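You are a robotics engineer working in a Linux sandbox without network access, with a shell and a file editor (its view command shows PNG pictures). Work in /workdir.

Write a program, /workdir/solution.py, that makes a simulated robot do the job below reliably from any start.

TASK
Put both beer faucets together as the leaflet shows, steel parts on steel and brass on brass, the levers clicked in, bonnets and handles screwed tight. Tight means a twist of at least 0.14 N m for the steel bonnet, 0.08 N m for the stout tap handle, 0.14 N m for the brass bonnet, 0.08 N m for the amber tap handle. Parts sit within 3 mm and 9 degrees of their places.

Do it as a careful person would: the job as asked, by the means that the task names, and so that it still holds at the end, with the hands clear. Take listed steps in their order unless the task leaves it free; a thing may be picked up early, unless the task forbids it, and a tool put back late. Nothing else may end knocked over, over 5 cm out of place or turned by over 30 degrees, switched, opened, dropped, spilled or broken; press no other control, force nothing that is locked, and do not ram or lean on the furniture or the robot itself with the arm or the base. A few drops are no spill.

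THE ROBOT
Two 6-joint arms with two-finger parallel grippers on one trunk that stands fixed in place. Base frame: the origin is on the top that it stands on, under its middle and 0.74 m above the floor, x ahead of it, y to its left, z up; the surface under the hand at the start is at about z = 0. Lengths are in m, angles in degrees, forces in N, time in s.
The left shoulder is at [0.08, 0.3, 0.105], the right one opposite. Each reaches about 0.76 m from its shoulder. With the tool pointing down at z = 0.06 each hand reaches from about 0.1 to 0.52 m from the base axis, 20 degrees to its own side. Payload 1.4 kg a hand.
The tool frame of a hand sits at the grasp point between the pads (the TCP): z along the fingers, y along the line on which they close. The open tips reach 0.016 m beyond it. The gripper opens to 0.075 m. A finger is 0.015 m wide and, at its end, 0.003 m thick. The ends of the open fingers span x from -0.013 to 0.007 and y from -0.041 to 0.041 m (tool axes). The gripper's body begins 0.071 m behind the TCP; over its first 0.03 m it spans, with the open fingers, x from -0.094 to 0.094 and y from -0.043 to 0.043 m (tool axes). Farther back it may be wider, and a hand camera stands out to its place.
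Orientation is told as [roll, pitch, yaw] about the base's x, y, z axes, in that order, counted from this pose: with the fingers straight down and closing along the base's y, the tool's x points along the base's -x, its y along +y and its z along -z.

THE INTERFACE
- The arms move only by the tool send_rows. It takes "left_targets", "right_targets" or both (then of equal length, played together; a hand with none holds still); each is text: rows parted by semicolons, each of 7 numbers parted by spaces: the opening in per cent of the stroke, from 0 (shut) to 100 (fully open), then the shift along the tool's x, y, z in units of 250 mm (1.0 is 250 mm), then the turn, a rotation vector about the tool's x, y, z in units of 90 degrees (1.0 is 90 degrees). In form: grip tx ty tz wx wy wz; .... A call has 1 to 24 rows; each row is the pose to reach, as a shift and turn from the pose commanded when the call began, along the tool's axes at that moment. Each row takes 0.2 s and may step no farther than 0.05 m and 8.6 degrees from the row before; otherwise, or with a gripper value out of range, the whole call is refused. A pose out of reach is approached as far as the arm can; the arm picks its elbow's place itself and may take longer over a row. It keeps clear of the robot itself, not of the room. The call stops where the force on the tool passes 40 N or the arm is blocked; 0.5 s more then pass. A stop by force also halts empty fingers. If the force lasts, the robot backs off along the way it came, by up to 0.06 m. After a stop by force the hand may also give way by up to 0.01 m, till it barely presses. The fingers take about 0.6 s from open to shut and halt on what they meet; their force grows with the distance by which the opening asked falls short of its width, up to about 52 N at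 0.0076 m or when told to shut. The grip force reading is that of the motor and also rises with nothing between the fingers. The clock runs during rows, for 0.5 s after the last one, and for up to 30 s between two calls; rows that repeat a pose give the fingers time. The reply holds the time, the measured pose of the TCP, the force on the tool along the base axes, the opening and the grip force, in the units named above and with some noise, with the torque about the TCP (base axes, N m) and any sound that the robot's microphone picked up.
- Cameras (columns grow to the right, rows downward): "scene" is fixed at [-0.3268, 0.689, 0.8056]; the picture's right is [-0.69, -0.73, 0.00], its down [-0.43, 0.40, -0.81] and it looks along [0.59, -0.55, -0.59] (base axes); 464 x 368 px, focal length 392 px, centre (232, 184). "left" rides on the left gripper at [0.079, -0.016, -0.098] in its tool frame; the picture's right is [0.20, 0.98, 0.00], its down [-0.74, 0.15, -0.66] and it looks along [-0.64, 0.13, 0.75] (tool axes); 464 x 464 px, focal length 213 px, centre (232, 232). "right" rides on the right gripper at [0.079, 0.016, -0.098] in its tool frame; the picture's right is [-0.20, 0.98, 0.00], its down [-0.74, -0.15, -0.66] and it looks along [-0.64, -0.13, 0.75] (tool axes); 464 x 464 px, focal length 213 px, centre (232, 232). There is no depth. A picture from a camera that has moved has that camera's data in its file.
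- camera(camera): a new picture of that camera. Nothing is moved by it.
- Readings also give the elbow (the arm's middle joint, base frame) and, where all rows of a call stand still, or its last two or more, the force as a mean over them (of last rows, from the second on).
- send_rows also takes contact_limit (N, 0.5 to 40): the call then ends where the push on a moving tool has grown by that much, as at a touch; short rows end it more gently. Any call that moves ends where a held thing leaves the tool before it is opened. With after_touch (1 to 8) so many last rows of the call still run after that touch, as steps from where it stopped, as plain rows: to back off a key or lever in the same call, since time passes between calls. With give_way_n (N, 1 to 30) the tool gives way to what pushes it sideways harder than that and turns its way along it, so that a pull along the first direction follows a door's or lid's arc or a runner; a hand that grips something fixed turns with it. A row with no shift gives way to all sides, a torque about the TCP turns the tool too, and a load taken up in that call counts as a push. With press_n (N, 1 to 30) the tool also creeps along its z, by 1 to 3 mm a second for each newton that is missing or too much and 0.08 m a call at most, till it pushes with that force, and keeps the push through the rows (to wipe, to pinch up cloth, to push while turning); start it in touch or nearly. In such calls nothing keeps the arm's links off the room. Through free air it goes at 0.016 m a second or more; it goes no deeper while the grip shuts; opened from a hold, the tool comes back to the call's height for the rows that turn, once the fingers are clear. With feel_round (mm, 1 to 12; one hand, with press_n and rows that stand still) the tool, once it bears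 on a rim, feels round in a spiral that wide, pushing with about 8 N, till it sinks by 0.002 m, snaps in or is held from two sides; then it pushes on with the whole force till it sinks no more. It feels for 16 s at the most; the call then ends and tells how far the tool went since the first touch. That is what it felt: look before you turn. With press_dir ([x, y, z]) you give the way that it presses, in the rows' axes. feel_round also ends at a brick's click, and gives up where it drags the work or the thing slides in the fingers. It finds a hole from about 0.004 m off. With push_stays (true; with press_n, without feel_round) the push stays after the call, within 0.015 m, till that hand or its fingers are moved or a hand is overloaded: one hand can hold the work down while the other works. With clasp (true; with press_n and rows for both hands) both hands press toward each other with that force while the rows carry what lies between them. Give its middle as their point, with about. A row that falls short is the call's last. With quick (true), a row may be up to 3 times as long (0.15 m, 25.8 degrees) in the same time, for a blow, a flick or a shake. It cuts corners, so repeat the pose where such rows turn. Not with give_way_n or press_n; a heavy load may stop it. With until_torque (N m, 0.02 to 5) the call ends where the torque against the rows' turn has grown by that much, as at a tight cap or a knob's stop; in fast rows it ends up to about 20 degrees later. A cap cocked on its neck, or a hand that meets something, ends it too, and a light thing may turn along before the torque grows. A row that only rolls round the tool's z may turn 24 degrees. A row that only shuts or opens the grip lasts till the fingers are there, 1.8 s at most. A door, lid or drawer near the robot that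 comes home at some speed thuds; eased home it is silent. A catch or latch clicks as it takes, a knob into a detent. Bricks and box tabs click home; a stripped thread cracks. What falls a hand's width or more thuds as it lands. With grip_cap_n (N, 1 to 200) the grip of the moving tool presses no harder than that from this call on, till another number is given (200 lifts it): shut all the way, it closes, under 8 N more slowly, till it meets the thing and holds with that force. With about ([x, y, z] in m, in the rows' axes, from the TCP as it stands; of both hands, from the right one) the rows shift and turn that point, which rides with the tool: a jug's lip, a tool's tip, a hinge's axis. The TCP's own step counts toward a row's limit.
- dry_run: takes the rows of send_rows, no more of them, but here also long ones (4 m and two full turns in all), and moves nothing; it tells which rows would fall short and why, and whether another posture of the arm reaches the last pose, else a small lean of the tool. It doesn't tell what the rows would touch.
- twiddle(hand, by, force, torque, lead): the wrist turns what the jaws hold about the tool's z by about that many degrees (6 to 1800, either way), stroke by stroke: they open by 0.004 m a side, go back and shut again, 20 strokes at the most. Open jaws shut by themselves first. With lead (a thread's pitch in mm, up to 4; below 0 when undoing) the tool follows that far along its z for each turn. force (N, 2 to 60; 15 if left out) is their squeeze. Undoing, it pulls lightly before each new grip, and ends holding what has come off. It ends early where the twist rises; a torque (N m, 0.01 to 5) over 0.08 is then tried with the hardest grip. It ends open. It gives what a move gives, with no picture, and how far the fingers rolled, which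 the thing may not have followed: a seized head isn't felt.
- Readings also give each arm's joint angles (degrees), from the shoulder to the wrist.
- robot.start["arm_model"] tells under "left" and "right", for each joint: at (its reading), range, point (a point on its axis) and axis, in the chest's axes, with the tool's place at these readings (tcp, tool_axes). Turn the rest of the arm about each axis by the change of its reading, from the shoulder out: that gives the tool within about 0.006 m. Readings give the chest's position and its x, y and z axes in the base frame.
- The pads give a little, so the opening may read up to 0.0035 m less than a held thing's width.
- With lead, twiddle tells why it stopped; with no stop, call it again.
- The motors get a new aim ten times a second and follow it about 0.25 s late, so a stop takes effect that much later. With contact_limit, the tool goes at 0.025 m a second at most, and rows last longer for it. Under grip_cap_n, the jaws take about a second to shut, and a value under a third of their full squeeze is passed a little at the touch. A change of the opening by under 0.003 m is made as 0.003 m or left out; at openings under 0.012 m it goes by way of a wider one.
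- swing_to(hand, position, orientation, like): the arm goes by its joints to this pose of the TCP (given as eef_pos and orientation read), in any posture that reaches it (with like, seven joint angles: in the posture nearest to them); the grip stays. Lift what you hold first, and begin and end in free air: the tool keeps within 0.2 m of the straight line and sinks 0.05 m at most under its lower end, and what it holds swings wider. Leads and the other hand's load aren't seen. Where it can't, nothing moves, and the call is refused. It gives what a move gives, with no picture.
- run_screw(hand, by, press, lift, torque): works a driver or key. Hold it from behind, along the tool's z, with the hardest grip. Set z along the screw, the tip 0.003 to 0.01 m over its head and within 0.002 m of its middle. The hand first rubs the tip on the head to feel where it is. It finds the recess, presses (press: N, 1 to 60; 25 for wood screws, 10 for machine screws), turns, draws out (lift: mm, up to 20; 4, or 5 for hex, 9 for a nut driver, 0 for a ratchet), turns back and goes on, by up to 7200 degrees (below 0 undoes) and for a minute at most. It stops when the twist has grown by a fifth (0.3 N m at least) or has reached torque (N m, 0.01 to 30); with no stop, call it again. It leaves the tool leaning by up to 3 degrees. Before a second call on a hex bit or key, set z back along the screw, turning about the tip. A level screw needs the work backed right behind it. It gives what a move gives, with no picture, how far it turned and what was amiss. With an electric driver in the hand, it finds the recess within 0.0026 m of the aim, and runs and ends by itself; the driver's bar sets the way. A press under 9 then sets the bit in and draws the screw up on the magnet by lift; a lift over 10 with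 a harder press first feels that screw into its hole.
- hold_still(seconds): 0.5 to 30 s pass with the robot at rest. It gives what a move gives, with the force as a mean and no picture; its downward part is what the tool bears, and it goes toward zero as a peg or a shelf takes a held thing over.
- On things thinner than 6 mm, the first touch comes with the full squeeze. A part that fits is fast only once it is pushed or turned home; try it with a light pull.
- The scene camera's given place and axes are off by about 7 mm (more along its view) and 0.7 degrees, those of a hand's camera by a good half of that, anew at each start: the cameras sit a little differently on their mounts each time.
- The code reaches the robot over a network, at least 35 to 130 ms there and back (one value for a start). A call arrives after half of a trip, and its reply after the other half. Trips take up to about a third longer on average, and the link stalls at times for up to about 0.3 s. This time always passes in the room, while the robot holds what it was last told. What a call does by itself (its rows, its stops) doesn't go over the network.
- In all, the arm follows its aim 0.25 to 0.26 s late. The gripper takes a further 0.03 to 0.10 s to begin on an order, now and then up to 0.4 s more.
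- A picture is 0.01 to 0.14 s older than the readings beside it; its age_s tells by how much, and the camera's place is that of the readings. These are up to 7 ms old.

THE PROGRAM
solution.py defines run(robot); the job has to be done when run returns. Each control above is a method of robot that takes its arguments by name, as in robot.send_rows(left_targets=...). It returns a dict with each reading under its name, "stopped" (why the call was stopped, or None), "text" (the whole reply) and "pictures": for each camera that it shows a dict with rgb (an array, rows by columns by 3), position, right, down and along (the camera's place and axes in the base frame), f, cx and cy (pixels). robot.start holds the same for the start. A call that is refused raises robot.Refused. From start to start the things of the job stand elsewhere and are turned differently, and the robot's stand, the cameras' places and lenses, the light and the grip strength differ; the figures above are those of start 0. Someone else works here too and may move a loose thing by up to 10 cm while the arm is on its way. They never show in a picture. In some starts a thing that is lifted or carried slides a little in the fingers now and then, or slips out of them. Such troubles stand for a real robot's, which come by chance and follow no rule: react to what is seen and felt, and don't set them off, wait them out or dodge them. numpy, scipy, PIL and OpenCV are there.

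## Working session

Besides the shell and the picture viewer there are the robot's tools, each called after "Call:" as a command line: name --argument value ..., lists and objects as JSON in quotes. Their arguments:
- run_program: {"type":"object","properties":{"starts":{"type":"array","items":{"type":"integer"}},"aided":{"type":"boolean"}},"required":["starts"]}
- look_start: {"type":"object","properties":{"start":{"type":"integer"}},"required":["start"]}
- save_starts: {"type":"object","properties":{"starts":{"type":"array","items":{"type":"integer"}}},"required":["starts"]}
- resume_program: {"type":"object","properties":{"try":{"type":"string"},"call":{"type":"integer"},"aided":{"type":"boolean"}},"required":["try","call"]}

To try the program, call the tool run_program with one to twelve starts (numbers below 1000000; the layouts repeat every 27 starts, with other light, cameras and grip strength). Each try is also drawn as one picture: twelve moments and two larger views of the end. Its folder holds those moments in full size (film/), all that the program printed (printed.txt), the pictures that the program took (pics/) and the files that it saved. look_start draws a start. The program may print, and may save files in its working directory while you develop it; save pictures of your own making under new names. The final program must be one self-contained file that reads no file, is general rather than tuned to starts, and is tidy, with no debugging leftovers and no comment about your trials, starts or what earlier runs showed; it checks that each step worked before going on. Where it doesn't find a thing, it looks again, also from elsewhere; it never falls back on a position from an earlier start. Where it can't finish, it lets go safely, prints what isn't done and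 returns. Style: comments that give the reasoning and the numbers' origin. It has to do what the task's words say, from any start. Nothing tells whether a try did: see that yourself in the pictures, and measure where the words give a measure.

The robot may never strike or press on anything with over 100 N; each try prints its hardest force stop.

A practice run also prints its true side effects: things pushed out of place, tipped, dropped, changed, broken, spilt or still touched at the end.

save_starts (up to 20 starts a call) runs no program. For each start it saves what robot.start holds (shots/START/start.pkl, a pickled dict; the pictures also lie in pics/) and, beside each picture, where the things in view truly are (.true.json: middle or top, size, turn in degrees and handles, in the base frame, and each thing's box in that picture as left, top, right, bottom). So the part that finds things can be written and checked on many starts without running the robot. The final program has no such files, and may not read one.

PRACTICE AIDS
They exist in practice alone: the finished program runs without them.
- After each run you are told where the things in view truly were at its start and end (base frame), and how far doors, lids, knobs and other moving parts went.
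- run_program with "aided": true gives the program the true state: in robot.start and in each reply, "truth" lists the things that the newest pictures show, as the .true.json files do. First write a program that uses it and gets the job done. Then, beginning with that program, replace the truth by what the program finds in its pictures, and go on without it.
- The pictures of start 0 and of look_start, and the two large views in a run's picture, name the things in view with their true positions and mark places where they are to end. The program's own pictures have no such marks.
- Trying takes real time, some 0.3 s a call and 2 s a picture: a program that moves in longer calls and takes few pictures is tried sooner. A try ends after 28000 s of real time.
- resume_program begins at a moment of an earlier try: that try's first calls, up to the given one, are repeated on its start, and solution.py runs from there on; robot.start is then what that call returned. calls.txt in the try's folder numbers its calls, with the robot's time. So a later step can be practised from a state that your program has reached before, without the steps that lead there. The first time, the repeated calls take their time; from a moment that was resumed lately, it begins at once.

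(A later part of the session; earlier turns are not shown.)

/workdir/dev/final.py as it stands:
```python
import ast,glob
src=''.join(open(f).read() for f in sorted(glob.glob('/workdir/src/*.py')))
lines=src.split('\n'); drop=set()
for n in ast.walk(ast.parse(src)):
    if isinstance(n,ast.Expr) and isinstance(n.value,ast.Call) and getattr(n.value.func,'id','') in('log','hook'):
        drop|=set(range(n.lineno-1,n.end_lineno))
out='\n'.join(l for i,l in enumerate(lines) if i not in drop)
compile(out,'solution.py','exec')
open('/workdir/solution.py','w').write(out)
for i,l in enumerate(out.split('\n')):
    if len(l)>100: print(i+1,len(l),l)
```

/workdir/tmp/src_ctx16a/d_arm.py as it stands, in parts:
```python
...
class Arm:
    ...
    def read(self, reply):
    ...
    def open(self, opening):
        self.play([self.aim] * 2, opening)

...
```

```bash
cd /workdir && sed -n 288,307p src/g_scene.py; sed -n 1,160p src/f_find.py
```

```text
        if part.is_rod and any_way:
            guesses += [(foot + part.shape.length * axis, -axis) for foot, axis in guesses]
        elif part.tumbled and any_way:
            spot = part.middle() * [1, 1, 0] + (part.lowest() - drop) * UP
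            guesses = ring_poses(part.shape, spot, True, azimuth(part.axis))
        # The arm's model errs by about 1.5 mm between postures; the hand works near the last one.
        slack = np.r_[[1.5 * MM] * (len(views) - 1), 0.4 * MM]
        shifts = [5 * MM, 5 * MM, sink]
        fits = [part.fit(views, foot, axis, shifts, part.turns(axis), reaches, slack=slack)
                for foot, axis in guesses]
        # The patch that a steel ring shows on its side nearly passes for a standing ring's top.
        foot, axis, contrasts = max(fits, key=lambda fit: (
            np.nansum(fit[2] + 0.15 * (part.mirrors and fit[1][2] < 0.7))
            - 15 * max(self.air_under(part.lying(*fit[:2])), 0)))
        seen = contrasts[np.isfinite(contrasts)]
        log("refit", part.name, (foot - part.foot) / MM, contrasts)
        if not len(seen) or np.median(seen) < FOUND or seen[-1] < 0.6 * FOUND:
            return False
        self.put(part, foot, axis)
        return True


# ======================================================================================
# Finding things. Colours are judged against the green mat in the same picture, which
# takes out each camera's exposure and colour cast.
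# ======================================================================================

GREY_FROM_MAT = np.array([0.2, 0.12])  # log red/green and blue/green of anything colourless
PAINTS = ("grey", "white", "black", "brass", "red", "blue")


def ramp(x, zero, one):
    return np.clip((x - zero) / (one - zero), 0, 1)


def paint(view, mat, stand):
    """Gives the view a share of each paint for each pixel; returns the mat's log colour."""
    logs = np.log(blurred(view.rgb, 0.5) + 8)
    light, tint = logs[..., 1], logs[..., ::2] - logs[..., 1:2]
    pixels = np.stack(np.meshgrid(*[np.arange(4.0, side, 6) for side in light.shape[::-1]]), -1)
    on_table = level_distance(view.on_level(pixels, 0), stand) < 0.5
    colours = sample(np.dstack([light, tint]), pixels[on_table & view.shows(pixels)])
    if mat is None:
        # A camera's cast trades red against blue, but leaves the mat's green about 0.18 above them.
        green = (colours[:, 1:].mean(1) < -0.1) & (np.ptp(colours[:, 1:], axis=1) < 0.4)
        if not green.any():
            raise Trouble("the mat isn't in view")
        mat = np.median(colours[green], 0)
    colours = colours[np.linalg.norm(colours[:, 1:] - mat[1:], axis=1) < 0.07]
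    if len(colours) > 150:
        mat = np.median(colours, 0)
    light, tint = light - mat[0], tint - mat[1:]
    red, blue = tint[..., 0], tint[..., 1]
    # The ramps run from the mat's and grey's scatter to the lower quartile of each material.
    paints = {"brass": ramp(-blue, 0.08, 0.5), "blue": ramp(blue - red, 0.1, 0.65),
              "red": ramp(red, 0.35, 0.8) * ramp(blue, -0.4, -0.25)}
    paints["grey"] = (ramp(tint @ GREY_FROM_MAT / (GREY_FROM_MAT @ GREY_FROM_MAT), 0.1, 0.9)
                      * ramp(sum(paints.values()), 0.5, 0))
    paints["white"] = paints["grey"] * ramp(light, -0.1, 0.2)
    paints["black"] = paints["grey"] * ramp(light, -0.05, -0.7)
    view.paints = np.dstack([255 * paints[name] for name in PAINTS]).astype(np.uint8)
    return mat


def repaint(view, bright, dark, marks):
    """Tells grey parts from the colourless fixtures that they lie on, given as solids.

    On a dark one a part is what isn't black. On a bright one it is what has fine shading,
    away from the fixture's own edges and marks.
    """
    def covered(solids, margin):
        return view.silhouette([solid.hull(margin) for solid in solids])

    grey, black = (view.paints[..., PAINTS.index(name)] for name in ("grey", "black"))
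    light = np.log(view.rgb.mean(-1) + 25)
    shading = ramp(blurred(abs(blurred(light, 0.6) - blurred(light, 1.8)), 1), 0.018, 0.07)
    tops = [Solid(slab.middle + slab.half * UP, slab.half * [1, 1, 0], slab.axes)
            for slab in bright]
    plain = (cv2.erode(covered(tops, 0), disc(4))
             > cv2.dilate(covered(dark + marks, 0.5 * MM), disc(4)))
    on_bright = cv2.dilate(covered(bright, 0.5 * MM), disc(1)) > 0
    on_dark = np.where(on_bright, cv2.erode(covered(dark, 0), disc(2)), covered(dark, 5 * MM)) > 0
    grey[:] = np.where(on_dark, grey - np.minimum(2.0 * black, grey),
                       np.where(on_bright, grey * cv2.erode(shading, disc(1)) * plain, grey))


class Part:
    """A thing to be fitted. `foot` and `axis` tell where it lies, as far as that is known."""

    def __init__(self, name, shape, mirrors=False, **paints):
        self.name, self.shape, self.mirrors = name, shape, mirrors
        self.paints = np.float32([paints.get(paint, 0) for paint in PAINTS])
        self.is_rod = shape.length > 0.03
        self.foot = self.axis = None
        self.tumbled = False  # of a ring: it may rest any way up
        self.inverted = False  # of a standing ring: what serves as its foot is really its top
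        self.faucet = None  # once it is on one
        self.to_turn = 0.0  # what is thought to be left of its thread
        self.doubts = []  # places where a close look didn't bear it out

    def lying(self, foot, axis):
        """A copy of the part in another pose."""
        ghost = copy.copy(self)
        ghost.foot, ghost.axis = foot, axis
        return ghost

    def stands(self):
        return self.axis[2] > 0.7

    def needs_tipping(self):
        return not self.is_rod and (self.inverted or not self.stands())

    def turns(self, axis):
        """The spread of a guess at the axis: a rod may slope, a ring stands or lies level."""
        return 5.5 * DEG if self.is_rod else 15 * DEG * UP * (axis[2] < 0.7)

    def underside(self):
        """A point under each corner of the part's profile."""
        heights, radii = self.shape.profile.T[..., None]
        return self.foot + heights * self.axis - radii * np.hypot(*self.axis[:2]) * UP

    def lowest(self):
        return self.underside()[:, 2].min()

    def middle(self):
        return self.foot + self.shape.length / 2 * self.axis

    def solids(self):
        ends = {LEVER: (0, 6.5, 21, 60.8), HANDLE: (0, 15, 45, 75, 104)}.get(self.shape)
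        ends = np.array(ends) * MM if ends else (0, self.shape.length)
        return [Solid.rod(self.foot + low * self.axis, self.foot + high * self.axis,
                          self.shape.radius_at(np.linspace(low, high, 9)).max())
                for low, high in zip(ends, ends[1:])]

    def share(self, paints):
        return np.minimum(paints @ self.paints / 255, 1)

    def outline(self, view, foot, axes):
        eye = (view.place - foot) @ axes
        spacing = 1.5 * np.linalg.norm(eye) / view.f
        edges = (self.shape.horizon(eye, axes[2], spacing) if self.mirrors
                 else self.shape.edges(eye, spacing))
        # In a picture of its own paint a part is bright; in full colour any step will do.
        return Edges(edges.points, edges.tangents, edges.outward, 0 if view.rgb.ndim == 3 else -1)

    def fit(self, views, foot, axis, shifts, turns, reaches, frame=np.eye(3), by_paint=True,
            slack=()):
        """Refines a pose. Gives it with the contrast (0 to 1) along its outline in each view.

        `shifts` and `turns` are the pose's spreads along and about the axes of `frame`;
        `slack` is the spread of each camera's own place.
        """
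        if by_paint:
            views = [view.showing(100 * self.share(view.paints)) for view in views]
        pivot = self.shape.length / 2 * UP
        middle, start = foot + pivot[2] * axis, axes_about(axis)

        def pose(x):
            axes = from_rotvec(frame @ x[3:6]) @ start
            return middle + frame @ x[:3] - axes @ pivot, axes

        def placed(edges, x, k):
            place, axes = pose(x)
            if len(slack):
                place = place + views[k].axes[:, :2] @ x[7 + 2 * k:9 + 2 * k]
            # Blur swells or shrinks an outline all round; x[6] takes that up.
            return Edges(edges.points + x[6] * edges.outward, edges.tangents, edges.outward,
                         edges.polarity).moved(place, axes)

        def model(x):
            return [(view, None, placed(edges, x, k),
                     lambda y, k=k, edges=edges: views[k].pixels(placed(edges, y, k).points))
                    for k, view in enumerate(views) for edges in [self.outline(view, *pose(x))]]

        spread = np.r_[np.ones(3) * shifts, np.ones(3) * turns + 1e-5, 0.15 * MM,
                       np.repeat(slack, 2)]
        x = fit_edges(model, spread, reaches).x
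        contrasts = [contrast_along(view, *edges.in_picture(view))
                     for view, _, edges, _ in model(x)]
        return pose(x)[0], pose(x)[1][:, 2], np.array(contrasts)
```

```bash
cd /workdir && cat src/h_plan.py
```

```text
# ======================================================================================
# Holds, and which of them lead from where a part lies to its place on a faucet
# ======================================================================================

TIP_CORNERS = np.array([(5.6, 0, 15.6), (-7, 0, 15.6)]) * MM  # as the table feels them
FACINGS = np.arange(-180, 180, 7.5) * DEG
ROLLS = np.array([0, -8, 8, -16, 16, -24, 24]) * DEG  # round a part that lies
LIFT = 45 * MM  # from a part on the table up to where the arm may travel
RAISE = 15 * MM  # so much of that way is straight up in any case
# Where the fingers cross a rod, and how far they reach past its axis. A lever is held by its
# stem, a handle near its middle: lower down, the fingers would meet the faucet.
ROD_GRIPS = {LEVER: (38 * MM, 3.8 * MM), HANDLE: (55 * MM, 8.7 * MM)}
# To tip a ring, the hand takes it leaning as far one way as the table allows and sets it down
# leaning as far the other way. That makes some 77 degrees, and it falls the rest; a bonnet needs
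# the most, 66. These are the holds' leans before and after: from its head onto its side, and from
# there onto its foot.
ONTO_SIDE, ONTO_FOOT = {42: -125, -32: 135}, {57: 42, -47: -32}


class Hold:
    """How a part sits in the jaws: its foot in the tool frame, and the lean that stands it up."""

    def __init__(self, foot, lean, bank=0.0):
        self.foot, self.lean, self.bank = foot, lean, bank
        self.axis = tool_axes(0, lean, bank)[2]

    @staticmethod
    def on(arm, foot, axis, centred=True):
        """The hold of a hand on a part in this pose. Closing jaws centre it and turn it square."""
        tcp, axes = arm.pose()
        foot, axis = np.array([foot - tcp, axis]) @ axes
        if centred:
            height = (TIP_CORNERS.mean(0) - foot) @ axis
            gripped, axis = (foot + height * axis) * [1, 0, 1], unit(axis * [1, 0, 1])
            foot = gripped - height * axis
        return Hold(foot, np.arctan2(-axis[0], -axis[2]), np.arcsin(axis[1]))

    @staticmethod
    def from_end(lean, gap, bank=0.0):
        """The fingers reach down a part till `gap` above its foot."""
        hold = Hold(np.array([-0.7 + 4 * np.sin(lean), 0, 15.6]) * MM, lean, bank)
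        return hold.slid(hold.gap() - gap)

    @staticmethod
    def from_side(lean, height, depth):
        """The fingers cross a part at this height and reach `depth` past its axis."""
        hold = Hold(TIP_CORNERS.mean(0), lean)
        across = np.sign(lean) * np.array([-np.cos(lean), 0, np.sin(lean)])
        beyond = ((TIP_CORNERS - hold.foot) @ across).max()
        return Hold(hold.foot + (beyond - depth) * across - height * hold.axis, lean)

    def slid(self, way):
        return Hold(self.foot + way * self.axis, self.lean, self.bank)

    def turned(self, height, lean, bank=0.0):
        """The same grip, reckoned with the part turned about its point at this height."""
        return Hold(self.foot + height * (self.axis - tool_axes(0, lean, bank)[2]), lean, bank)

    def gap(self):
        return ((TIP_CORNERS - self.foot) @ self.axis).min()

    def tool(self, foot, facing, frame=np.eye(3)):
        """The tool's pose with the part's foot there and its axis along the frame's z."""
        axes = frame @ tool_axes(facing, self.lean, self.bank)
        tcp = foot - axes @ self.foot
        return tcp, np.broadcast_to(axes, tcp.shape + (3,))

    def part_pose(self, arm):
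        tcp, axes = arm.pose()
        return tcp + axes @ self.foot, axes @ self.axis

    def balls(self, shape):
        if shape.length < 0.03:
            return np.array([[*(self.foot + shape.length / 2 * self.axis),
                              np.hypot(shape.radius, shape.length / 2) - 1 * MM]])
        heights = np.linspace(3 * MM, shape.length - 4 * MM, 9)
        return np.c_[self.foot + heights[:, None] * self.axis, shape.radius_at(heights)]


class Fitting:
    """How a kind of part goes on. Heights are of its foot, in mm above the neck's rim.

    top: what it has to clear; mouth: where it catches if it is off centre; end: how far it
    goes in by itself; home: where it belongs. `force` is the grip that carries it.
    """

    def __init__(self, top, mouth, end, home, force):
        self.top, self.mouth, self.end, self.home = np.array([top, mouth, end, home]) * MM
        self.force = force


STEM = 35.4  # the top of a lever that is clicked in
FITTINGS = {SEAT: Fitting(0, 0, -3.1, -25.4, 25), LEVER: Fitting(0, 0, -15.3, -25.4, 40),
            CUP: Fitting(STEM, STEM, -3.1, -7.5, 25), BONNET: Fitting(STEM, STEM - 13, -4, -8, 25),
            COLLAR: Fitting(STEM, STEM, 9.3, 9.3, 25), HANDLE: Fitting(STEM, STEM, 27.7, 23.3, 50)}
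RING_GAP = 3.1 * MM  # a ring stands out this far under the fingertips


class Faucet:
    def __init__(self, metal, beer, rim):
        self.metal, self.beer, self.rim = metal, beer, rim

    def at(self, height):
        return self.rim + np.multiply.outer(height, UP)


class Pick:
    """A way to take a part: by this arm with this hold, from this side of it.

    The hand leaves by the shift `rise`, which clears the part's place, and on to `way_out`.
    A ring that is to be tipped is set down with the lean `tips_to`.
    """

    def __init__(self, arm, hold, spin, width, opening, rise, way_out, merit, tips_to):
        self.arm, self.hold, self.spin, self.merit, self.tips_to = arm, hold, spin, merit, tips_to
        self.width, self.opening, self.rise, self.way_out = width, opening, rise, way_out
        self.slants = rise[:2].any()

    def tool(self, part):
        return self.hold.tool(part.foot, self.spin, part_frame(part.axis))


def part_frame(axis):
    """Axes with z along a part; where it lies, x points down."""
    if axis[2] > 0.7:
        return from_rotvec(np.cross(UP, axis))
    down = unit(axis * axis[2] - UP)
    return np.stack([down, np.cross(axis, down), axis], 1)


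def holds_for(part):
    """Holds that the table allows, each with its spins, the part's width there and a merit.

    The camera on one side and the gripper's body on the other let the tool lean from -28 to
    38 degrees over the table.
    """
    shape = part.shape
    if part.stands():
        # At the necks the wrist's range asks for some 22 degrees.
        return [(Hold.from_end(lean * DEG, RING_GAP), FACINGS, 2 * shape.radius,
                 -abs(lean - 22) / 80) for lean in (22, 29, 36, 12, 0, -12, -22)]
    height, depth = ROD_GRIPS.get(shape, (shape.length / 2, 4 * MM))
    others = {LEVER: (8, -8), HANDLE: (8, -8, 16, -16)}.get(shape, ())
    heights = height + np.r_[0, others] * MM
    return [(Hold.from_side(lean * DEG, at, depth), ROLLS + np.pi * (lean < 0),
             2 * shape.radius_at(at), -abs(abs(lean) - 64) / 200 - abs(at - height) / (80 * MM))
            for lean in (64, 72, 81, 90, 102, 115, -64, -77, -90, -102, -115) for at in heights]


def tipping_holds(part, leans):
    gap = max(RING_GAP, part.shape.length - 11 * MM)
    return [(Hold.from_end(lean * DEG, gap),
             FACINGS if part.stands() else ROLLS + np.pi * (lean < 0), 2 * part.shape.radius, 0)
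            for lean in leans]


def awkward_ring_holds(shape):
    """Holds for a ring close to an arm's foot; they only serve to move it away.

    The hand may slant sideways too, and may take the ring with the edges of its pads.
    """
    holds = []
    for lean, bank, short in itertools.product((-27, -17, -6, 17, 33), (0, 14, -14, 24, -24),
                                               (0, 4.5, -4.5)):
        # The lower finger just clears the mat, and the upper one has to reach the ring.
        slant = abs(np.sin(bank * DEG))
        gap = 0.7 * MM + (shape.radius + 4.5 * MM) * slant
        if gap + shape.radius * slant < shape.length - 2.5 * MM:
            hold = Hold.from_end(lean * DEG, gap, bank * DEG)
            hold.foot += short * MM * tool_axes(0, hold.lean, hold.bank)[0]
            holds.append((hold, FACINGS, 2 * shape.radius + 5 * MM * slant,
                          -0.25 - slant - abs(short) / 50))
    return holds


def awkward_rod_holds(shape):
    """Holds for a rod beside a fixture; they only serve to move it away.

    If it points at something tall, the open jaws come down askew and turn it square as they shut.
    If it lies along an edge, they roll far round a thick part of it, one finger over that edge.
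    """
    height, depth = ROD_GRIPS[shape]
    thick, holds = 13.8 * MM if shape is LEVER else height, []
    for lean in np.array([64, 77, 90, 102, 115, -64, -77, -90, -102, -115]) * DEG:
        upright = np.pi * (lean < 0)
        holds.append((Hold.from_side(lean, thick, depth), 1.7 * ROLLS + upright,
                      2 * shape.radius_at(thick), -0.3))
        holds += [(Hold.from_side(lean, at, depth).turned(at, lean, skew * DEG),
                   ROLLS[:3] + upright, 2 * shape.radius_at(at), -0.2 - abs(skew) / 200)
                  for at in (height, height - 11 * MM) for skew in (35, -35, 50, -50)]
    return holds


class Planner:
    def __init__(self, scene):
        self.scene, self.room = scene, scene.room
        self.spurned = {side: np.zeros((0, 6)) for side in scene.arms}  # postures that failed

    def spurn(self, arm, tcp, axes):
        self.spurned[arm.side] = np.r_[self.spurned[arm.side], [arm.motors_for(tcp, axes)]]

    def is_spurned(self, arm, motors):
        return (abs(motors[..., None, :] - self.spurned[arm.side]).max(-1) < 4 * DEG).any(-1)

    def comfort(self, arm, tcps, axes, opening, ignore=()):
        """How well (up to 1; under 0: not at all) the arm can take each row of tool poses."""
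        motors = arm.motors_for(tcps, axes)
        merit = np.minimum((joint_room(motors) - 2.5 * DEG) / (12 * DEG), 1).min(-1)
        merit[self.is_spurned(arm, motors).any(-1)] = -1
        usable = merit > 0
        gaps = self.room.clearance(arm, motors[usable].reshape(-1, 6), opening, NO_LOAD, ignore,
                                   working=True)
        gaps = gaps.reshape(-1, motors.shape[-2]).min(-1)
        # Near the ends of the wrist's sway, small moves of the tool take large ones of the joints.
        sway = abs(motors[usable, :, 4] - np.pi / 2).max(-1)
        merit[usable] = np.minimum(merit[usable], gaps / (6 * MM)) * (1 - (sway / 1.6)**2)
        return merit

    def at_faucet(self, arm, hold, faucet, heights, opening, ignore=()):
        """The comfort of each of FACINGS, with the held part's foot at these heights."""
        tcps, axes = hold.tool(faucet.at(np.array(heights)), FACINGS[:, None])
        return self.comfort(arm, tcps, axes, opening, ignore)

    def ways_on(self, arm, hold, part, faucet, width):
        fitting = FITTINGS[part.shape]
        heights = fitting.top + 15 * MM, fitting.end + 4 * MM
        return self.at_faucet(arm, hold, faucet, heights, width + 8 * MM, [part.name])

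    def picks(self, part, arms, faucet=None, ignore=(), known=None):
        """Ways to take a part, best first; with a faucet, only those that lead on to there."""
        tips = {}
        if faucet and part.needs_tipping():
            tips = ONTO_SIDE if part.stands() else ONTO_FOOT
        holds = tipping_holds(part, tips) if tips else holds_for(part)
        picks, known = [], {} if known is None else known
        from_foot = from_guard(part.middle()) * [1, 1, 0]
        cramped = not faucet and np.linalg.norm(from_foot) < 0.08 + part.is_rod * 0.03
        if cramped and part.stands():
            holds += awkward_ring_holds(part.shape)
        if part.is_rod and not faucet:
            holds += awkward_rod_holds(part.shape)
        for (hold, spins, width, merit), arm in itertools.product(holds, arms):
            key = arm.side, hold.lean, *hold.foot
            if faucet and not tips and key not in known:
                known[key] = hold.lean > 0 and self.ways_on(arm, hold, part, faucet, width).max()
            onward = known[key] if faucet and not tips else 1
            if onward <= 0:
                continue
            outward = (part.middle() - arm_foot(arm.side)) * [1, 1, 0]
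            # Close to its own foot the hand has no room straight up; far out it sees poorly.
            way_out = LIFT * (UP + unit(outward) * (np.linalg.norm(outward) < 0.15))
            merit -= max(np.linalg.norm(outward) - 0.35, 0) * 2
            tcps, axes = hold.tool(part.foot, spins[:, None], part_frame(part.axis))
            # Jaws that are rolled far would graze the part if they came straight down.
            rolled = (not part.stands()) * (abs(np.sin(spins)) > 0.42)[:, None, None]
            up = RAISE * np.where(rolled, -axes[..., 2], UP)
            ways = [(13 * MM, up, way_out + up * [1, 1, 0], 0),
                    (7 * MM, up, way_out + up * [1, 1, 0], 0.25), (10 * MM, up, 1.5 * up, 0.35)]
            if cramped:
                # The guard overhangs the mat, so the jaws come in low, under its edge.
                slide = unit(np.cross(axes[..., 1], UP))
                slide *= np.sign(slide @ from_foot)[..., None]
                ways[2] = 9 * MM, 12 * MM * UP + 20 * MM * slide, LIFT * (UP + slide), 0.2
            # Where they pass a rod, the fingers are some 24 mm wide.
            skew = abs(hold.bank) * part.is_rod
            span = (width + 24 * MM * np.sin(skew)) / np.cos(skew)
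            for slack, rise, way, cost in ways if span < STROKE - 13 * MM else ():
                shifts = np.concatenate([0 * tcps, 0 * tcps + rise, 0 * tcps + way], 1)
                comfort = self.comfort(arm, tcps + shifts, np.repeat(axes, 3, 1), span + slack,
                                       [part.name, *ignore])
                worth = (np.sqrt(np.maximum(comfort, 0) * onward) + merit - cost
                         - (not part.stands()) * abs(np.sin(spins)))
                picks += [Pick(arm, hold, spins[k], width, span + slack, *shifts[k, 1:], worth[k],
                               tips.get(round(hold.lean / DEG)))
                          for k in np.flatnonzero(comfort > 0)]
        return sorted(picks, key=lambda pick: -pick.merit)

    def resting_places(self, arm, part, hold, opening, faucet):
        """Poses on the bare mat, best first, that a held part can be brought to.

        With a faucet, those come first from which it can then be taken on toward there.
        """
        spots, known = self.scene.spots(0.42)[::7], {}
        lies = part.is_rod or abs(hold.lean) > 50 * DEG
        free = self.room.distance(spots, [part.name], 0.1) - part.is_rod * part.shape.length / 2
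        away = level_distance(spots, arm_foot(arm.side))
        merit = (np.minimum(free, 0.06) - 0.3 * abs(away - 0.24)
                 - 0.05 * level_distance(spots, arm.pose()[0]))
        usable = (free > 0.025) & (spots[:, 0] > 0.08)
        turns = np.array(sorted(range(-150, 181, 30), key=abs)) * DEG
        others = []
        for spot in spots[usable][np.argsort(-merit[usable])][:60]:
            for yaw in azimuth(spot - arm_foot(arm.side)) + turns:
                pose = lying_pose(part.shape, spot, yaw) if lies else (spot * [1, 1, 0], UP)
                ghost = part.lying(*pose)
                spin = np.pi * (hold.lean < 0) if lies else yaw
                tcp, axes = hold.tool(ghost.foot, spin, part_frame(ghost.axis))
                if self.comfort(arm, tcp + np.array([[[0], [LIFT]]]) * UP, np.array([[axes] * 2]),
                                opening, [part.name])[0] > 0.25:
                    arms = [arm] if ghost.needs_tipping() else self.scene.arms.values()
                    picks = self.picks(ghost, arms, faucet, known=known) if faucet else []
                    onward = picks[0].merit if picks else -np.inf
                    if not faucet or onward > 0.4:
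                        yield ghost.foot, ghost.axis, spin
                    else:
                        others.append((onward, ghost.foot, ghost.axis, spin))
        yield from (place[1:] for place in sorted(others, key=lambda place: -place[0]))
```

```bash
cd /workdir && cat src/i_hands.py
```

```text
# ======================================================================================
# Taking parts and putting them down
# ======================================================================================

class Lost(Trouble):
    """A part isn't where it was thought to be, or something unknown lies beside it."""

    def __init__(self, part, how, place):
        super().__init__(f"the {part.name} {how}")
        self.part, self.place = part, place


def grips(arm, width):
    """Whether the shut jaws are as wide as the part; the pads give by up to 3.5 mm."""
    return -3.7 * MM < arm.width - width < 2.5 * MM


class Hands:
    def __init__(self, scene):
        self.scene, self.room, self.arms = scene, scene.room, scene.arms
        self.planner = Planner(scene)
        self.arm = self.part = self.hold = self.width = None  # of the part in hand

    def approach(self, arm, tcp, axes, shifts, opening=None):
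        """Goes to the first of these shifts of a pose; tells whether the rest can follow."""
        self.room.park(self.arms[-arm.side])
        if opening is not None and abs(arm.opening - opening) > 3 * MM:
            arm.open(opening)  # the robot judges a move by the jaws as they stand
        short, *goals = arm.motors_for(tcp + np.array(shifts), np.array([axes] * len(shifts)))
        with contextlib.suppress(Trouble):
            refused = arm.balks_at([short, *goals])
            if refused is None or abs(refused - goals[-1]).max() > abs(short - goals).max():
                self.room.travel(arm, short)
                if arm.balks_at(goals) is None:
                    return True
        log("spurned", goals[-1] / DEG)
        self.planner.spurn(arm, tcp, axes)
        return False

    def inspect(self, part, arm=None):
        """Takes a close look at a part, which has to bear it out. Gives the views."""
        views = self.scene.close_views(part, arm)
        if views and not self.scene.confirm(part, views):
            raise Lost(part, "isn't where it was seen", part.middle())
        hook("inspect", self, part, views)
        if views and part.tumbled and part.stands():
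            part.inverted, part.tumbled = part.shape is BONNET and shows_thread(views, part), False
        return views

    def take(self, part, arm, faucet):
        """Picks a part up; with a faucet, in a way that suits it. Gives that way, or None."""
        scene = self.scene
        views = self.inspect(part, arm)
        untried = (pick for pick in self.planner.picks(part, [arm], faucet)
                   if not self.planner.is_spurned(arm, arm.motors_for(*pick.tool(part))))
        for pick in itertools.islice(untried, 40):
            # The touch on the table aims 8 mm deeper than the pick.
            shifts = pick.way_out, pick.rise, 0 * UP, -8 * MM * UP * (not pick.slants)
            if self.approach(arm, *pick.tool(part), shifts, pick.opening):
                break
        else:
            return None
        views.append(scene.look(arm))
        if not scene.refit(part, views):
            raise Lost(part, "was moved", part.middle())
        try:
            self.reach_down(part, pick, views)
            arm.shut(FITTINGS[part.shape].force)
            if not grips(arm, pick.width):
                raise Lost(part, f"wasn't in the jaws ({arm.width / MM:.1f} mm)", part.middle())
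        except Trouble:
            self.planner.spurn(arm, *pick.tool(part))
            self.back_off(arm, pick.opening, pick.rise)
            self.back_off(arm, pick.opening, pick.way_out - pick.rise)
            raise
        self.arm, self.part, self.width = arm, part, arm.width
        self.note(Hold.on(arm, part.foot, part.axis, centred=part.is_rod or not pick.hold.bank))
        if pick.tips_to:
            self.note(self.hold.turned(part.shape.length / 2, pick.tips_to * DEG))
            part.inverted, part.tumbled = False, True
        scene.put(part, None)
        for way in (pick.rise, pick.way_out - pick.rise):
            with contextlib.suppress(OutOfReach):
                arm.shift(way)
        if not (pick.hold.bank or pick.tips_to):
            self.check_hold()
        return pick

    def reach_down(self, part, pick, views):
        """Brings the open jaws round a part. The table, where it is felt, corrects its height."""
        arm, scene = pick.arm, self.scene
        tcp, axes = pick.tool(part)
        arm.glide(tcp + pick.rise, axes, 6 * MM)
        arm.settle(tcp + pick.rise, axes, TIP_CORNERS.mean(0), 1.5 * MM)
        tips = np.concatenate([on_finger(TIP_CORNERS, finger, pick.opening) for finger in (-1, 1)])
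        under = tcp + tips @ axes.T
        ground = scene.support(part.middle())
        free = self.room.distance(under * [1, 1, 0] + (ground + 5 * MM) * UP, [part.name])
        level = (free.min() > 4 * MM
                 and all(abs(scene.support(point) - ground) < 1 * MM for point in under))
        if level and not pick.slants and part.lowest() < ground + 3.5 * MM:
            arm.glide(tcp - (under[:, 2].min() - part.lowest() + 4.5 * MM) * UP, axes, 2.5 * MM)
            now, now_axes = arm.pose()
            felt = (now + tips @ now_axes.T)[:, 2].min()
            log(f"felt {felt / MM:.1f} seen {part.lowest() / MM:.1f}")
            if felt > part.lowest() + 4.5 * MM:
                raise Lost(part, "has something in the way beside it", part.middle())
            scene.put(part, part.foot + (felt - part.lowest()) * UP, part.axis)
            scene.refit(part, views, (4, 3, 2, 1.5), felt)
            tcp, axes = pick.tool(part)
        with contextlib.suppress(OutOfReach):  # falling just short will do; the grip tells
            arm.glide(tcp, axes, 2.5 * MM)
        arm.settle(tcp, axes, TIP_CORNERS.mean(0), (2 if pick.slants else 0.7) * MM)
        log("reached", (arm.pose()[0] - tcp) / MM, arm.adrift, pick.slants)

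    def back_off(self, arm, opening, way):
        """Sets the jaws' opening and draws them away, as far as the arm reaches."""
        arm.relax()
        arm.open(opening)
        tcp, axes = arm.pose()
        ends = tcp + np.linspace(1, 0.1, 10)[:, None] * way
        reachable = joint_room(arm.motors_for(ends, np.array([axes] * 10))) > 2 * DEG
        if reachable.any():
            with contextlib.suppress(OutOfReach):
                arm.glide(ends[reachable.argmax()], axes, 6 * MM)

    def note(self, hold):
        self.hold, self.arm.load = hold, hold.balls(self.part.shape)

    def forget(self):
        for arm in self.arms.values():
            arm.load = NO_LOAD
        self.arm = self.part = self.hold = None

    def check_grip(self):
        if self.arm.width < self.width - 3 * MM:
            lost = Lost(self.part, "slipped out", self.hold.part_pose(self.arm)[0])
            self.forget()
            raise lost

    def check_hold(self):
        """Looks how far the part has slid in the jaws. One camera can't tell how it leans."""
        arm, part = self.arm, self.part
        self.check_grip()
        view = self.scene.look(arm)
        view.blocked[:] = 0
        slide = [1 * MM, 0.3 * MM, 1 * MM]
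        foot, axis, contrasts = part.fit([view], *self.hold.part_pose(arm), slide, 0,
                                         (6, 4, 3, 2, 1.5), arm.pose()[1])
        hold = Hold.on(arm, foot, axis)
        log("hold", (hold.foot - self.hold.foot) / MM, contrasts)
        hook("hold", self, view, hold)
        if contrasts[0] > FOUND:
            self.note(hold)

    def post_watch(self):
        """Brings the other hand's camera beside the rod in hand; tells whether it got there."""
        room, watcher = self.room, self.arms[-self.arm.side]
        foot, axis = self.hold.part_pose(self.arm)
        target, across = foot + 0.4 * self.part.shape.length * axis, self.arm.pose()[1][:, 1]
        for farthest in (0.22, 0.32):
            postures, eyes = room.viewpoints(watcher, target, (farthest - 0.1, farthest),
                                             (45 * DEG, 90 * DEG), 20000, 0.03)
            aside = abs(unit(eyes - target) @ across)
            usable = (room.in_sight(watcher, postures, eyes, foot) & (aside > 0.45)
                      & ((eyes - target) @ self.arm.pose()[1][:, 2] > -0.05))
            merit = aside - 3 * np.linalg.norm(eyes - target, axis=1)
            log("watch", len(postures), usable.sum(), merit[usable].max(initial=-9))
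            if room.visit(watcher, postures[usable], merit[usable]):
                return True
        return False

    def watch(self):
        """Finds with both hands' cameras how the rod sits in the jaws; tells whether it shows."""
        arm = self.arm
        self.check_grip()
        tcp, axes = arm.pose()
        own, other = arm.look(), self.arms[-arm.side].look()
        other.blocked |= other.silhouette([
            tcp + on_finger(piece, finger, arm.width) @ axes.T
            for piece in FINGER_PIECES + [GRIPPER_BODY] for finger in (-1, 1)])
        foot, axis, contrasts = self.part.seek([own, other], *self.hold.part_pose(arm), axes)
        hold = Hold.on(arm, foot, axis, centred=False)
        log("watched", (hold.foot - self.hold.foot) / MM, f"{(hold.lean - self.hold.lean) / DEG:.1f} bank {hold.bank / DEG:.1f}", contrasts)
        hook("watch", self, [own, other], hold)
        if contrasts[1] > 0.45:
            self.note(hold)
        return contrasts[1] > 0.45

    def set_aside(self, faucet=None):
        """Puts the part in hand on the bare mat; with a faucet, where it can be taken there."""
        arm, part, hold, opening = self.arm, self.part, self.hold, self.width + 13 * MM
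        for foot, axis, spin in self.planner.resting_places(arm, part, hold, opening, faucet):
            tcp, axes = hold.tool(foot, spin, part_frame(axis))
            arrived = self.approach(arm, tcp, axes, (LIFT * UP, 0 * UP))
            self.check_grip()
            if arrived:
                break
        else:
            raise Trouble(f"there is no room to put the {part.name} down")
        arm.glide(tcp + 6 * MM * UP, axes, 6 * MM)
        arm.glide(tcp - 2 * MM * UP, axes, 2 * MM)
        self.scene.put(part, hold.part_pose(arm)[0] * [1, 1, 0] + foot[2] * UP, axis)
        self.forget()
        self.back_off(arm, opening, LIFT * UP)

    def get_free(self):
        """After a mishap: puts down what is carried, and draws back from whatever is near."""
        if self.part:
            self.check_grip()
            foot = self.hold.part_pose(self.arm)[0]
            # Straight up frees it from a neck or a lever.
            self.back_off(self.arm, 0.0, (LIFT if foot[2] < 0.1 else STEM * MM + 25 * MM) * UP)
            self.set_aside()
        for arm in self.arms.values():
            if self.room.clearance(arm, arm.motors)[0] < 8 * MM:
                backward = -arm.pose()[1][:, 2]
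                self.back_off(arm, max(arm.opening, arm.width + 10 * MM), 40 * MM * backward)

    def move_aside(self, part):
        """Takes a part out of another's way; tells whether a hand could get at it."""
        for pick in self.planner.picks(part, self.arms.values())[:1]:
            if self.take(part, pick.arm, None):
                self.set_aside()
                return True
        return False

    def make_room(self, part):
        """Sees to it that a part can be taken: by a closer look, or by moving a neighbour."""
        arms, planner = self.arms.values(), self.planner
        self.inspect(part)
        if planner.picks(part, arms):
            return
        near = [other for other in self.scene.loose_parts()
                if other is not part and level_distance(other.middle(), part.middle()) < 0.13]
        near.sort(key=lambda other: (
            not planner.picks(part, arms, ignore=[other.name]),
            min(solid.distance(part.middle()) for solid in other.solids())))
        if not (planner.picks(part, arms, ignore=[other.name for other in near])
                and any(self.move_aside(other) for other in near)):
            part.doubts.append(part.middle())
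            raise Lost(part, "is where no hand can get at it", part.middle())

    def fetch(self, part, faucet):
        """Ends with the part in hand, held so that it can be brought to the faucet."""
        for _ in range(10):
            onward = faucet
            picks = self.planner.picks(part, self.arms.values(), faucet)
            if not picks or picks[0].merit < 0.15:
                aside = self.planner.picks(part, self.arms.values())
                if aside and (not picks or aside[0].merit > picks[0].merit + 0.25):
                    picks, onward = aside, None
            log(part.name, *[f"{pick.arm.name} lean {pick.hold.lean / DEG:.0f} merit {pick.merit:.2f}" for pick in picks[:1]], "" if onward else "aside")
            if not picks:
                self.make_room(part)
            elif pick := self.take(part, picks[0].arm, onward):
                if onward and not pick.tips_to:
                    return
                self.set_aside(faucet)
        raise Trouble(f"the {part.name} can't be taken in a way that suits its faucet")
```

```bash
cd /workdir && python3 dev/final.py && wc solution.py && cp solution.py tmp/final_089.py && ls shots | tr '\n' ' ' && ls runs | grep -E "start(23|50|77)$" && cat tmp/t8.py
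```

```text
  3161  19702 159100 solution.py
0 1 10 11 12 13 2 200 201 202 203 204 205 206 207 208 209 21 210 211 212 213 214 215 216 217 218 219 23 24 25 26 3 4 48 5 50 51 52 53 6 8 9 080_start23
082_start23
exec(open('tmp/t7.py').read().split("test('prior')")[0].replace('for c in sc.cards: print','for c in []: print'))
sc0,V,_=load(sorted(glob.glob(f'runs/082_start23/views*.pkl'))[0])
m=Map(V,sc.spots())
def w(u,v): return m.points[::-1,::-1][int(v/.975),int(u/.975)]
A,B,C_=w(495,212),w(680,337),w(775,188); print(A,B,C_,w(498,177),w(500,195),w(590,85))
ex,ey=unit(B-A),unit(C_-B); ax=np.stack([ex,np.cross(UP,ex),UP],1); print(ex@ey,np.linalg.norm(B-A),np.linalg.norm(C_-B))
panel=Solid.box((0,0,0),(np.linalg.norm(B-A),0.24,0.008)).moved(A,ax)
plate=Solid.box((-0.003,0.02,0),(0.003,0.22,0.15)).moved(A,ax@turn(1,22*DEG))
strut=Solid.rod(A+ax@[0.04,.12,.11],A+ax@[0.15,.12,0.0],0.012)
ims=[]
for v in m.best_views(A+ax@[.03,.05,.03],6):
    im=v.rgb[...,::-1].astype(np.uint8).copy()
    for s in (panel,plate,strut): cv2.polylines(im,[cv2.convexHull(v.pixels(s.hull()).astype(np.int32))],True,(0,0,255),1)
    ims.append(im)
cv2.imwrite('tmp/m.png',np.vstack([np.hstack(ims[:3]),np.hstack(ims[3:6])]))
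near=[c for c in sc.cards if level_distance(c.middle-c.half[0]*c.axes[:,0],np.array([.42,.03,0]))<.15]; far=[c for c in sc.cards if c not in near]
sc.put(P['brass collar'],w(498,177))
sc.room.solids['cards']=[card_solid(c) for c in far]+[panel,plate,strut]; test('true')
sc.room.solids['cards']=[card_solid(c) for c in far]+[plate,strut]; test('no panel')
sc.room.solids['cards']=[card_solid(c) for c in far]; test('none')
```

Call:
run_program --starts '[82,78,84,92]'

```text
start 82: the program ran to its end; ended at 2651 s after 1628 calls; force stops 0; side effects: none; picture: runs/089_start82/film.png
truly, at the start (base frame, m): lever seat middle [0.424, 0.169, 0.005], turned 100.0 degrees; steel collar middle [0.44, 0.054, 0.007], turned 103.0 degrees; lever seat middle [0.482, -0.186, 0.005], turned 127.0 degrees; bearing cup middle [0.5, -0.296, 0.006], turned 45.0 degrees; steel bonnet middle [0.133, -0.151, 0.009], turned 83.0 degrees; stout tap handle middle [0.147, 0.002, 0.013], turned 138.0 degrees; brass lever middle [0.217, 0.132, 0.007], turned 0.0 degrees; brass bonnet middle [0.28, 0.133, 0.009], turned 102.0 degrees; amber tap handle middle [0.332, -0.225, 0.011], turned -107.0 degrees; drying board middle [0.36, -0.305, 0.014], turned -90.0 degrees; drying board middle [0.36, 0.205, 0.014], turned -90.0 degrees; leaflet middle [0.597, 0.315, 0.133], turned -78.0 degrees; faucet parts card middle [0.614, -0.28, 0.142], turned -89.0 degrees
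truly, at the end (base frame, m): steel collar middle [0.235, 0.01, 0.147], turned 3.0 degrees; brass collar middle [0.235, -0.11, 0.147], turned -20.0 degrees; steel bonnet middle [0.235, 0.01, 0.132], turned 113.0 degrees; stout tap handle middle [0.234, 0.011, 0.207], turned 26.0 degrees; brass bonnet middle [0.235, -0.11, 0.132], turned 72.0 degrees; amber tap handle middle [0.235, -0.111, 0.207], turned -78.0 degrees; drying board middle [0.364, -0.306, 0.014], turned -92.0 degrees; drying board middle [0.36, 0.205, 0.014], turned -90.0 degrees; leaflet middle [0.597, 0.315, 0.133], turned -78.0 degrees; faucet parts card middle [0.614, -0.28, 0.142], turned -89.0 degrees
Mishap: the steel lever wasn't in the jaws (13.2 mm).
Mishap: the steel lever isn't where it was seen.
Mishap: the steel lever is where no hand can get at it.
Mishap: the steel lever is where no hand can get at it.
The steel faucet is put together.
The brass faucet is put together.

start 78: the program ran to its end; ended at 2458 s after 1472 calls; force stops 0; side effects: none; picture: runs/089_start78/film.png
truly, at the start (base frame, m): lever seat middle [0.406, 0.362, 0.005], turned 2.0 degrees; bearing cup middle [0.259, 0.32, 0.006], turned 151.0 degrees; steel collar middle [0.306, 0.326, 0.007], turned 47.0 degrees; bearing cup middle [0.3, -0.155, 0.006], turned 91.0 degrees; steel lever middle [0.141, 0.078, 0.007], turned 105.0 degrees; steel bonnet middle [0.102, 0.104, 0.009], turned -165.0 degrees; stout tap handle middle [0.454, 0.403, 0.011], turned 35.0 degrees; brass lever middle [0.576, 0.196, 0.007], turned 51.0 degrees; brass bonnet middle [0.337, 0.515, 0.009], turned 68.0 degrees; amber tap handle middle [0.132, 0.043, 0.011], turned 60.0 degrees; faucet parts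 card middle [0.44, -0.221, 0.142], turned -151.0 degrees; drying board middle [0.612, 0.315, 0.014], turned -135.0 degrees
truly, at the end (base frame, m): steel collar middle [0.386, 0.265, 0.147], turned -34.0 degrees; brass collar middle [0.301, 0.18, 0.147], turned -8.0 degrees; steel bonnet middle [0.385, 0.265, 0.132], turned -110.0 degrees; stout tap handle middle [0.386, 0.265, 0.207], turned -9.0 degrees; brass bonnet middle [0.301, 0.18, 0.132], turned 3.0 degrees; amber tap handle middle [0.301, 0.18, 0.207], turned 66.0 degrees; faucet parts card middle [0.438, -0.22, 0.142], turned -152.0 degrees; drying board middle [0.612, 0.315, 0.014], turned -135.0 degrees
Mishap: the second seat is where no hand can get at it.
Mishap: the second seat is where no hand can get at it.
The steel faucet is put together.
The brass faucet is put together.

start 84: the program ran to its end; ended at 2820 s after 1768 calls; force stops 0; side effects: faucet board0 was pushed out of place; picture: runs/089_start84/film.png
truly, at the start (base frame, m): steel collar middle [0.288, 0.227, 0.007], turned 121.0 degrees; lever seat middle [0.409, -0.131, 0.005], turned -28.0 degrees; brass collar middle [0.185, -0.217, 0.007], turned 27.0 degrees; steel lever middle [0.443, -0.013, 0.015], turned 30.0 degrees; steel bonnet middle [0.487, -0.116, 0.009], turned 22.0 degrees; stout tap handle middle [0.333, 0.133, 0.012], turned -100.0 degrees; brass lever middle [0.189, 0.128, 0.007], turned 130.0 degrees; brass bonnet middle [0.243, 0.307, 0.009], turned -167.0 degrees; amber tap handle middle [0.243, -0.387, 0.011], turned 114.0 degrees; drying board middle [0.329, -0.348, 0.014], turned -87.0 degrees; drying board middle [0.36, 0.205, 0.014], turned -90.0 degrees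; faucet parts card middle [0.573, -0.321, 0.142], turned -110.0 degrees; leaflet middle [0.575, 0.303, 0.133], turned -85.0 degrees
truly, at the end (base frame, m): steel collar middle [0.235, 0.01, 0.147], turned 30.0 degrees; brass collar middle [0.235, -0.11, 0.147], turned -3.0 degrees; steel bonnet middle [0.235, 0.01, 0.132], turned 37.0 degrees; stout tap handle middle [0.234, 0.011, 0.207], turned 28.0 degrees; brass bonnet middle [0.235, -0.11, 0.132], turned 96.0 degrees; amber tap handle middle [0.234, -0.111, 0.207], turned 132.0 degrees; drying board middle [0.329, -0.348, 0.014], turned -87.0 degrees; drying board middle [0.349, 0.306, 0.014], turned -68.0 degrees; faucet parts card middle [0.573, -0.321, 0.142], turned -110.0 degrees; leaflet middle [0.575, 0.303, 0.133], turned -85.0 degrees
Mishap: no way past the robot itself.
Mishap: the first seat isn't where it was seen.
The steel faucet is put together.
The brass faucet is put together.

start 92: the program ran to its end; ended at 2489 s after 1445 calls; force stops 0; side effects: none; picture: runs/089_start92/film.png
truly, at the start (base frame, m): bearing cup middle [0.466, -0.154, 0.006], turned 61.0 degrees; steel lever middle [0.435, -0.138, 0.007], turned -87.0 degrees; steel bonnet middle [0.089, -0.121, 0.009], turned -92.0 degrees; stout tap handle middle [0.391, 0.25, 0.011], turned -1.0 degrees; drying board middle [0.36, -0.305, 0.014], turned -90.0 degrees; drying board middle [0.338, 0.207, 0.014], turned -83.0 degrees; leaflet middle [0.598, 0.325, 0.133], turned -76.0 degrees; faucet parts card middle [0.61, -0.347, 0.142], turned -106.0 degrees
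truly, at the end (base frame, m): steel collar middle [0.235, 0.01, 0.147], turned 73.0 degrees; brass collar middle [0.235, -0.11, 0.147], turned -103.0 degrees; steel bonnet middle [0.235, 0.01, 0.132], turned -100.0 degrees; stout tap handle middle [0.235, 0.011, 0.207], turned 16.0 degrees; brass bonnet middle [0.235, -0.11, 0.132], turned -116.0 degrees; amber tap handle middle [0.234, -0.11, 0.207], turned 4.0 degrees; drying board middle [0.36, -0.305, 0.014], turned -90.0 degrees; drying board middle [0.338, 0.207, 0.014], turned -83.0 degrees; faucet parts card middle [0.61, -0.347, 0.142], turned -106.0 degrees; leaflet middle [0.598, 0.325, 0.133], turned -76.0 degrees
Mishap: the second seat won't go on.
The steel faucet is put together.
The brass faucet is put together.
```

```bash
cd /workdir && ls runs/089_start84 runs/089_start84/film | head -40; cat runs/089_start84/printed.txt; wc -l runs/089_start84/calls.txt; sed -n 1,5p runs/089_start84/calls.txt | cut -c1-300; ls runs/089_start84/pics | wc -l
```

```text
runs/089_start84:
calls.txt
film
film.png
pics
printed.txt
solution.py

runs/089_start84/film:
00_0s.png
01_49s.png
02_138s.png
03_223s.png
04_458s.png
05_699s.png
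06_963s.png
07_1194s.png
08_1636s.png
09_2012s.png
10_2606s.png
11_2820s.png
Mishap: no way past the robot itself.
Mishap: the first seat isn't where it was seen.
The steel faucet is put together.
The brass faucet is put together.
1768 runs/089_start84/calls.txt
1 3.4 s send_rows
2 6.7 s send_rows
3 6.9 s dry_run
4 8.1 s send_rows
5 8.2 s dry_run
432
```

View /workdir/runs/089_start84/film.png

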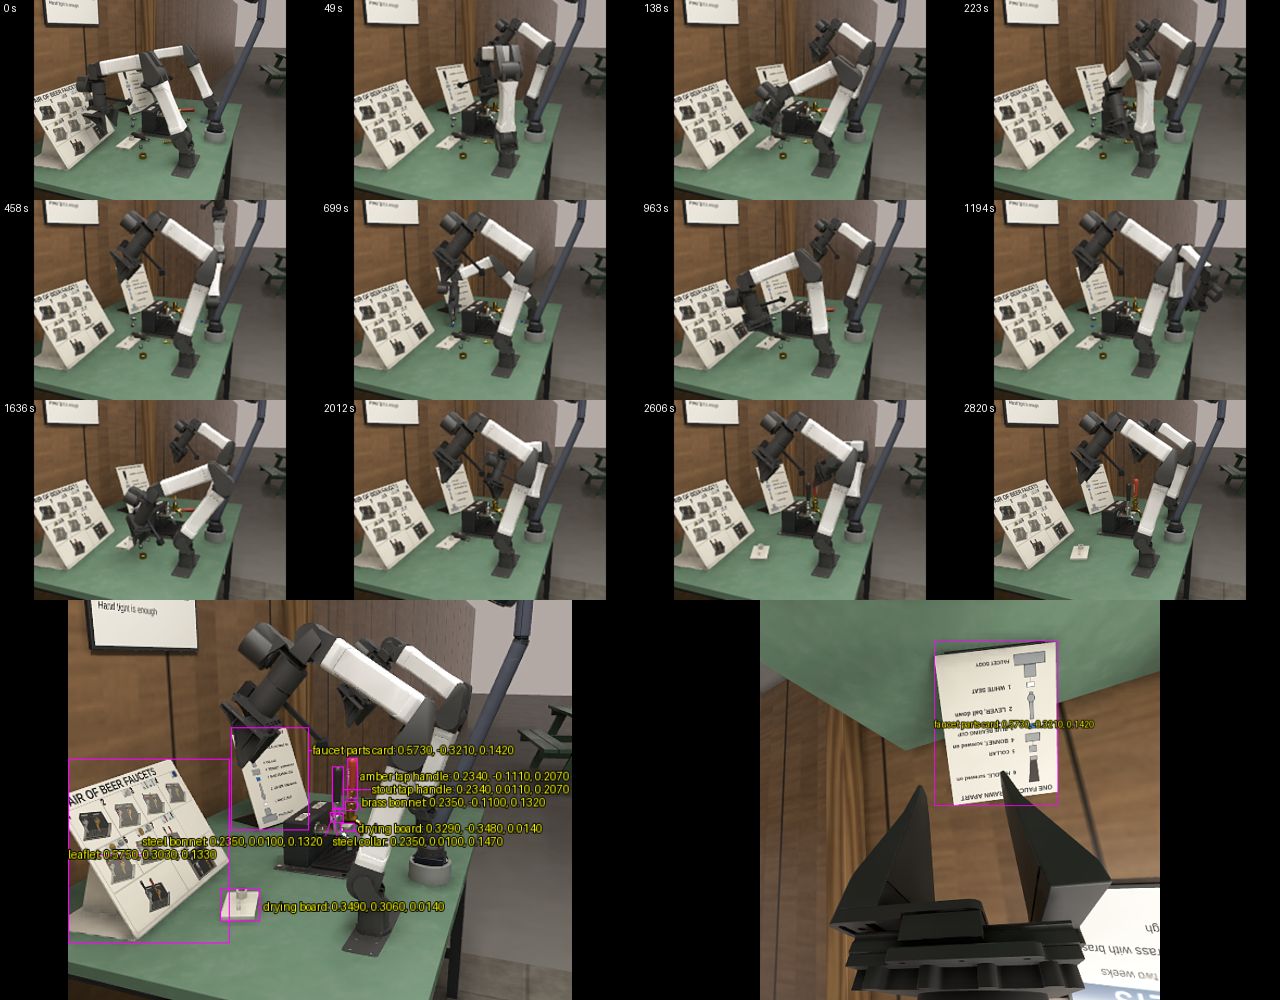

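```bash
cd /workdir && python3 - <<'E'
import glob,json,re,cv2,numpy as np
R='runs/089_start84'
calls={int(l.split()[0]):l.strip() for l in open(R+'/calls.txt')}
fs=sorted(glob.glob(R+'/pics/*.png'),key=lambda f:int(re.findall(r'(\d+)_',f.split('/')[-1])[0]))
print(fs[-3:]); print(open(fs[-3].replace('.png','.json')).read()[:600])
for k,v in calls.items():
    t=float(v.split()[1])
    if 1980<t<2350 and 'camera' in v: print(v)
E
```

```text
['runs/089_start84/pics/1807_left.png', 'runs/089_start84/pics/1835_right.png', 'runs/089_start84/pics/1837_right.png']
{"position": [0.1068, 0.0228, 0.214], "right": [0.1188, 0.9656, -0.2313], "down": [-0.1494, 0.2476, 0.9572], "along": [0.9816, -0.0792, 0.1737], "f": 212.9, "cx": 232.0, "cy": 232.0, "age_s": 0.015}
1333 2029.9 s camera
1336 2034.0 s camera
1342 2041.0 s camera
1363 2071.8 s camera
1366 2075.4 s camera
1372 2080.7 s camera
1381 2096.0 s camera
1389 2110.2 s camera
1390 2110.3 s camera
1400 2130.1 s camera
1401 2130.2 s camera
```

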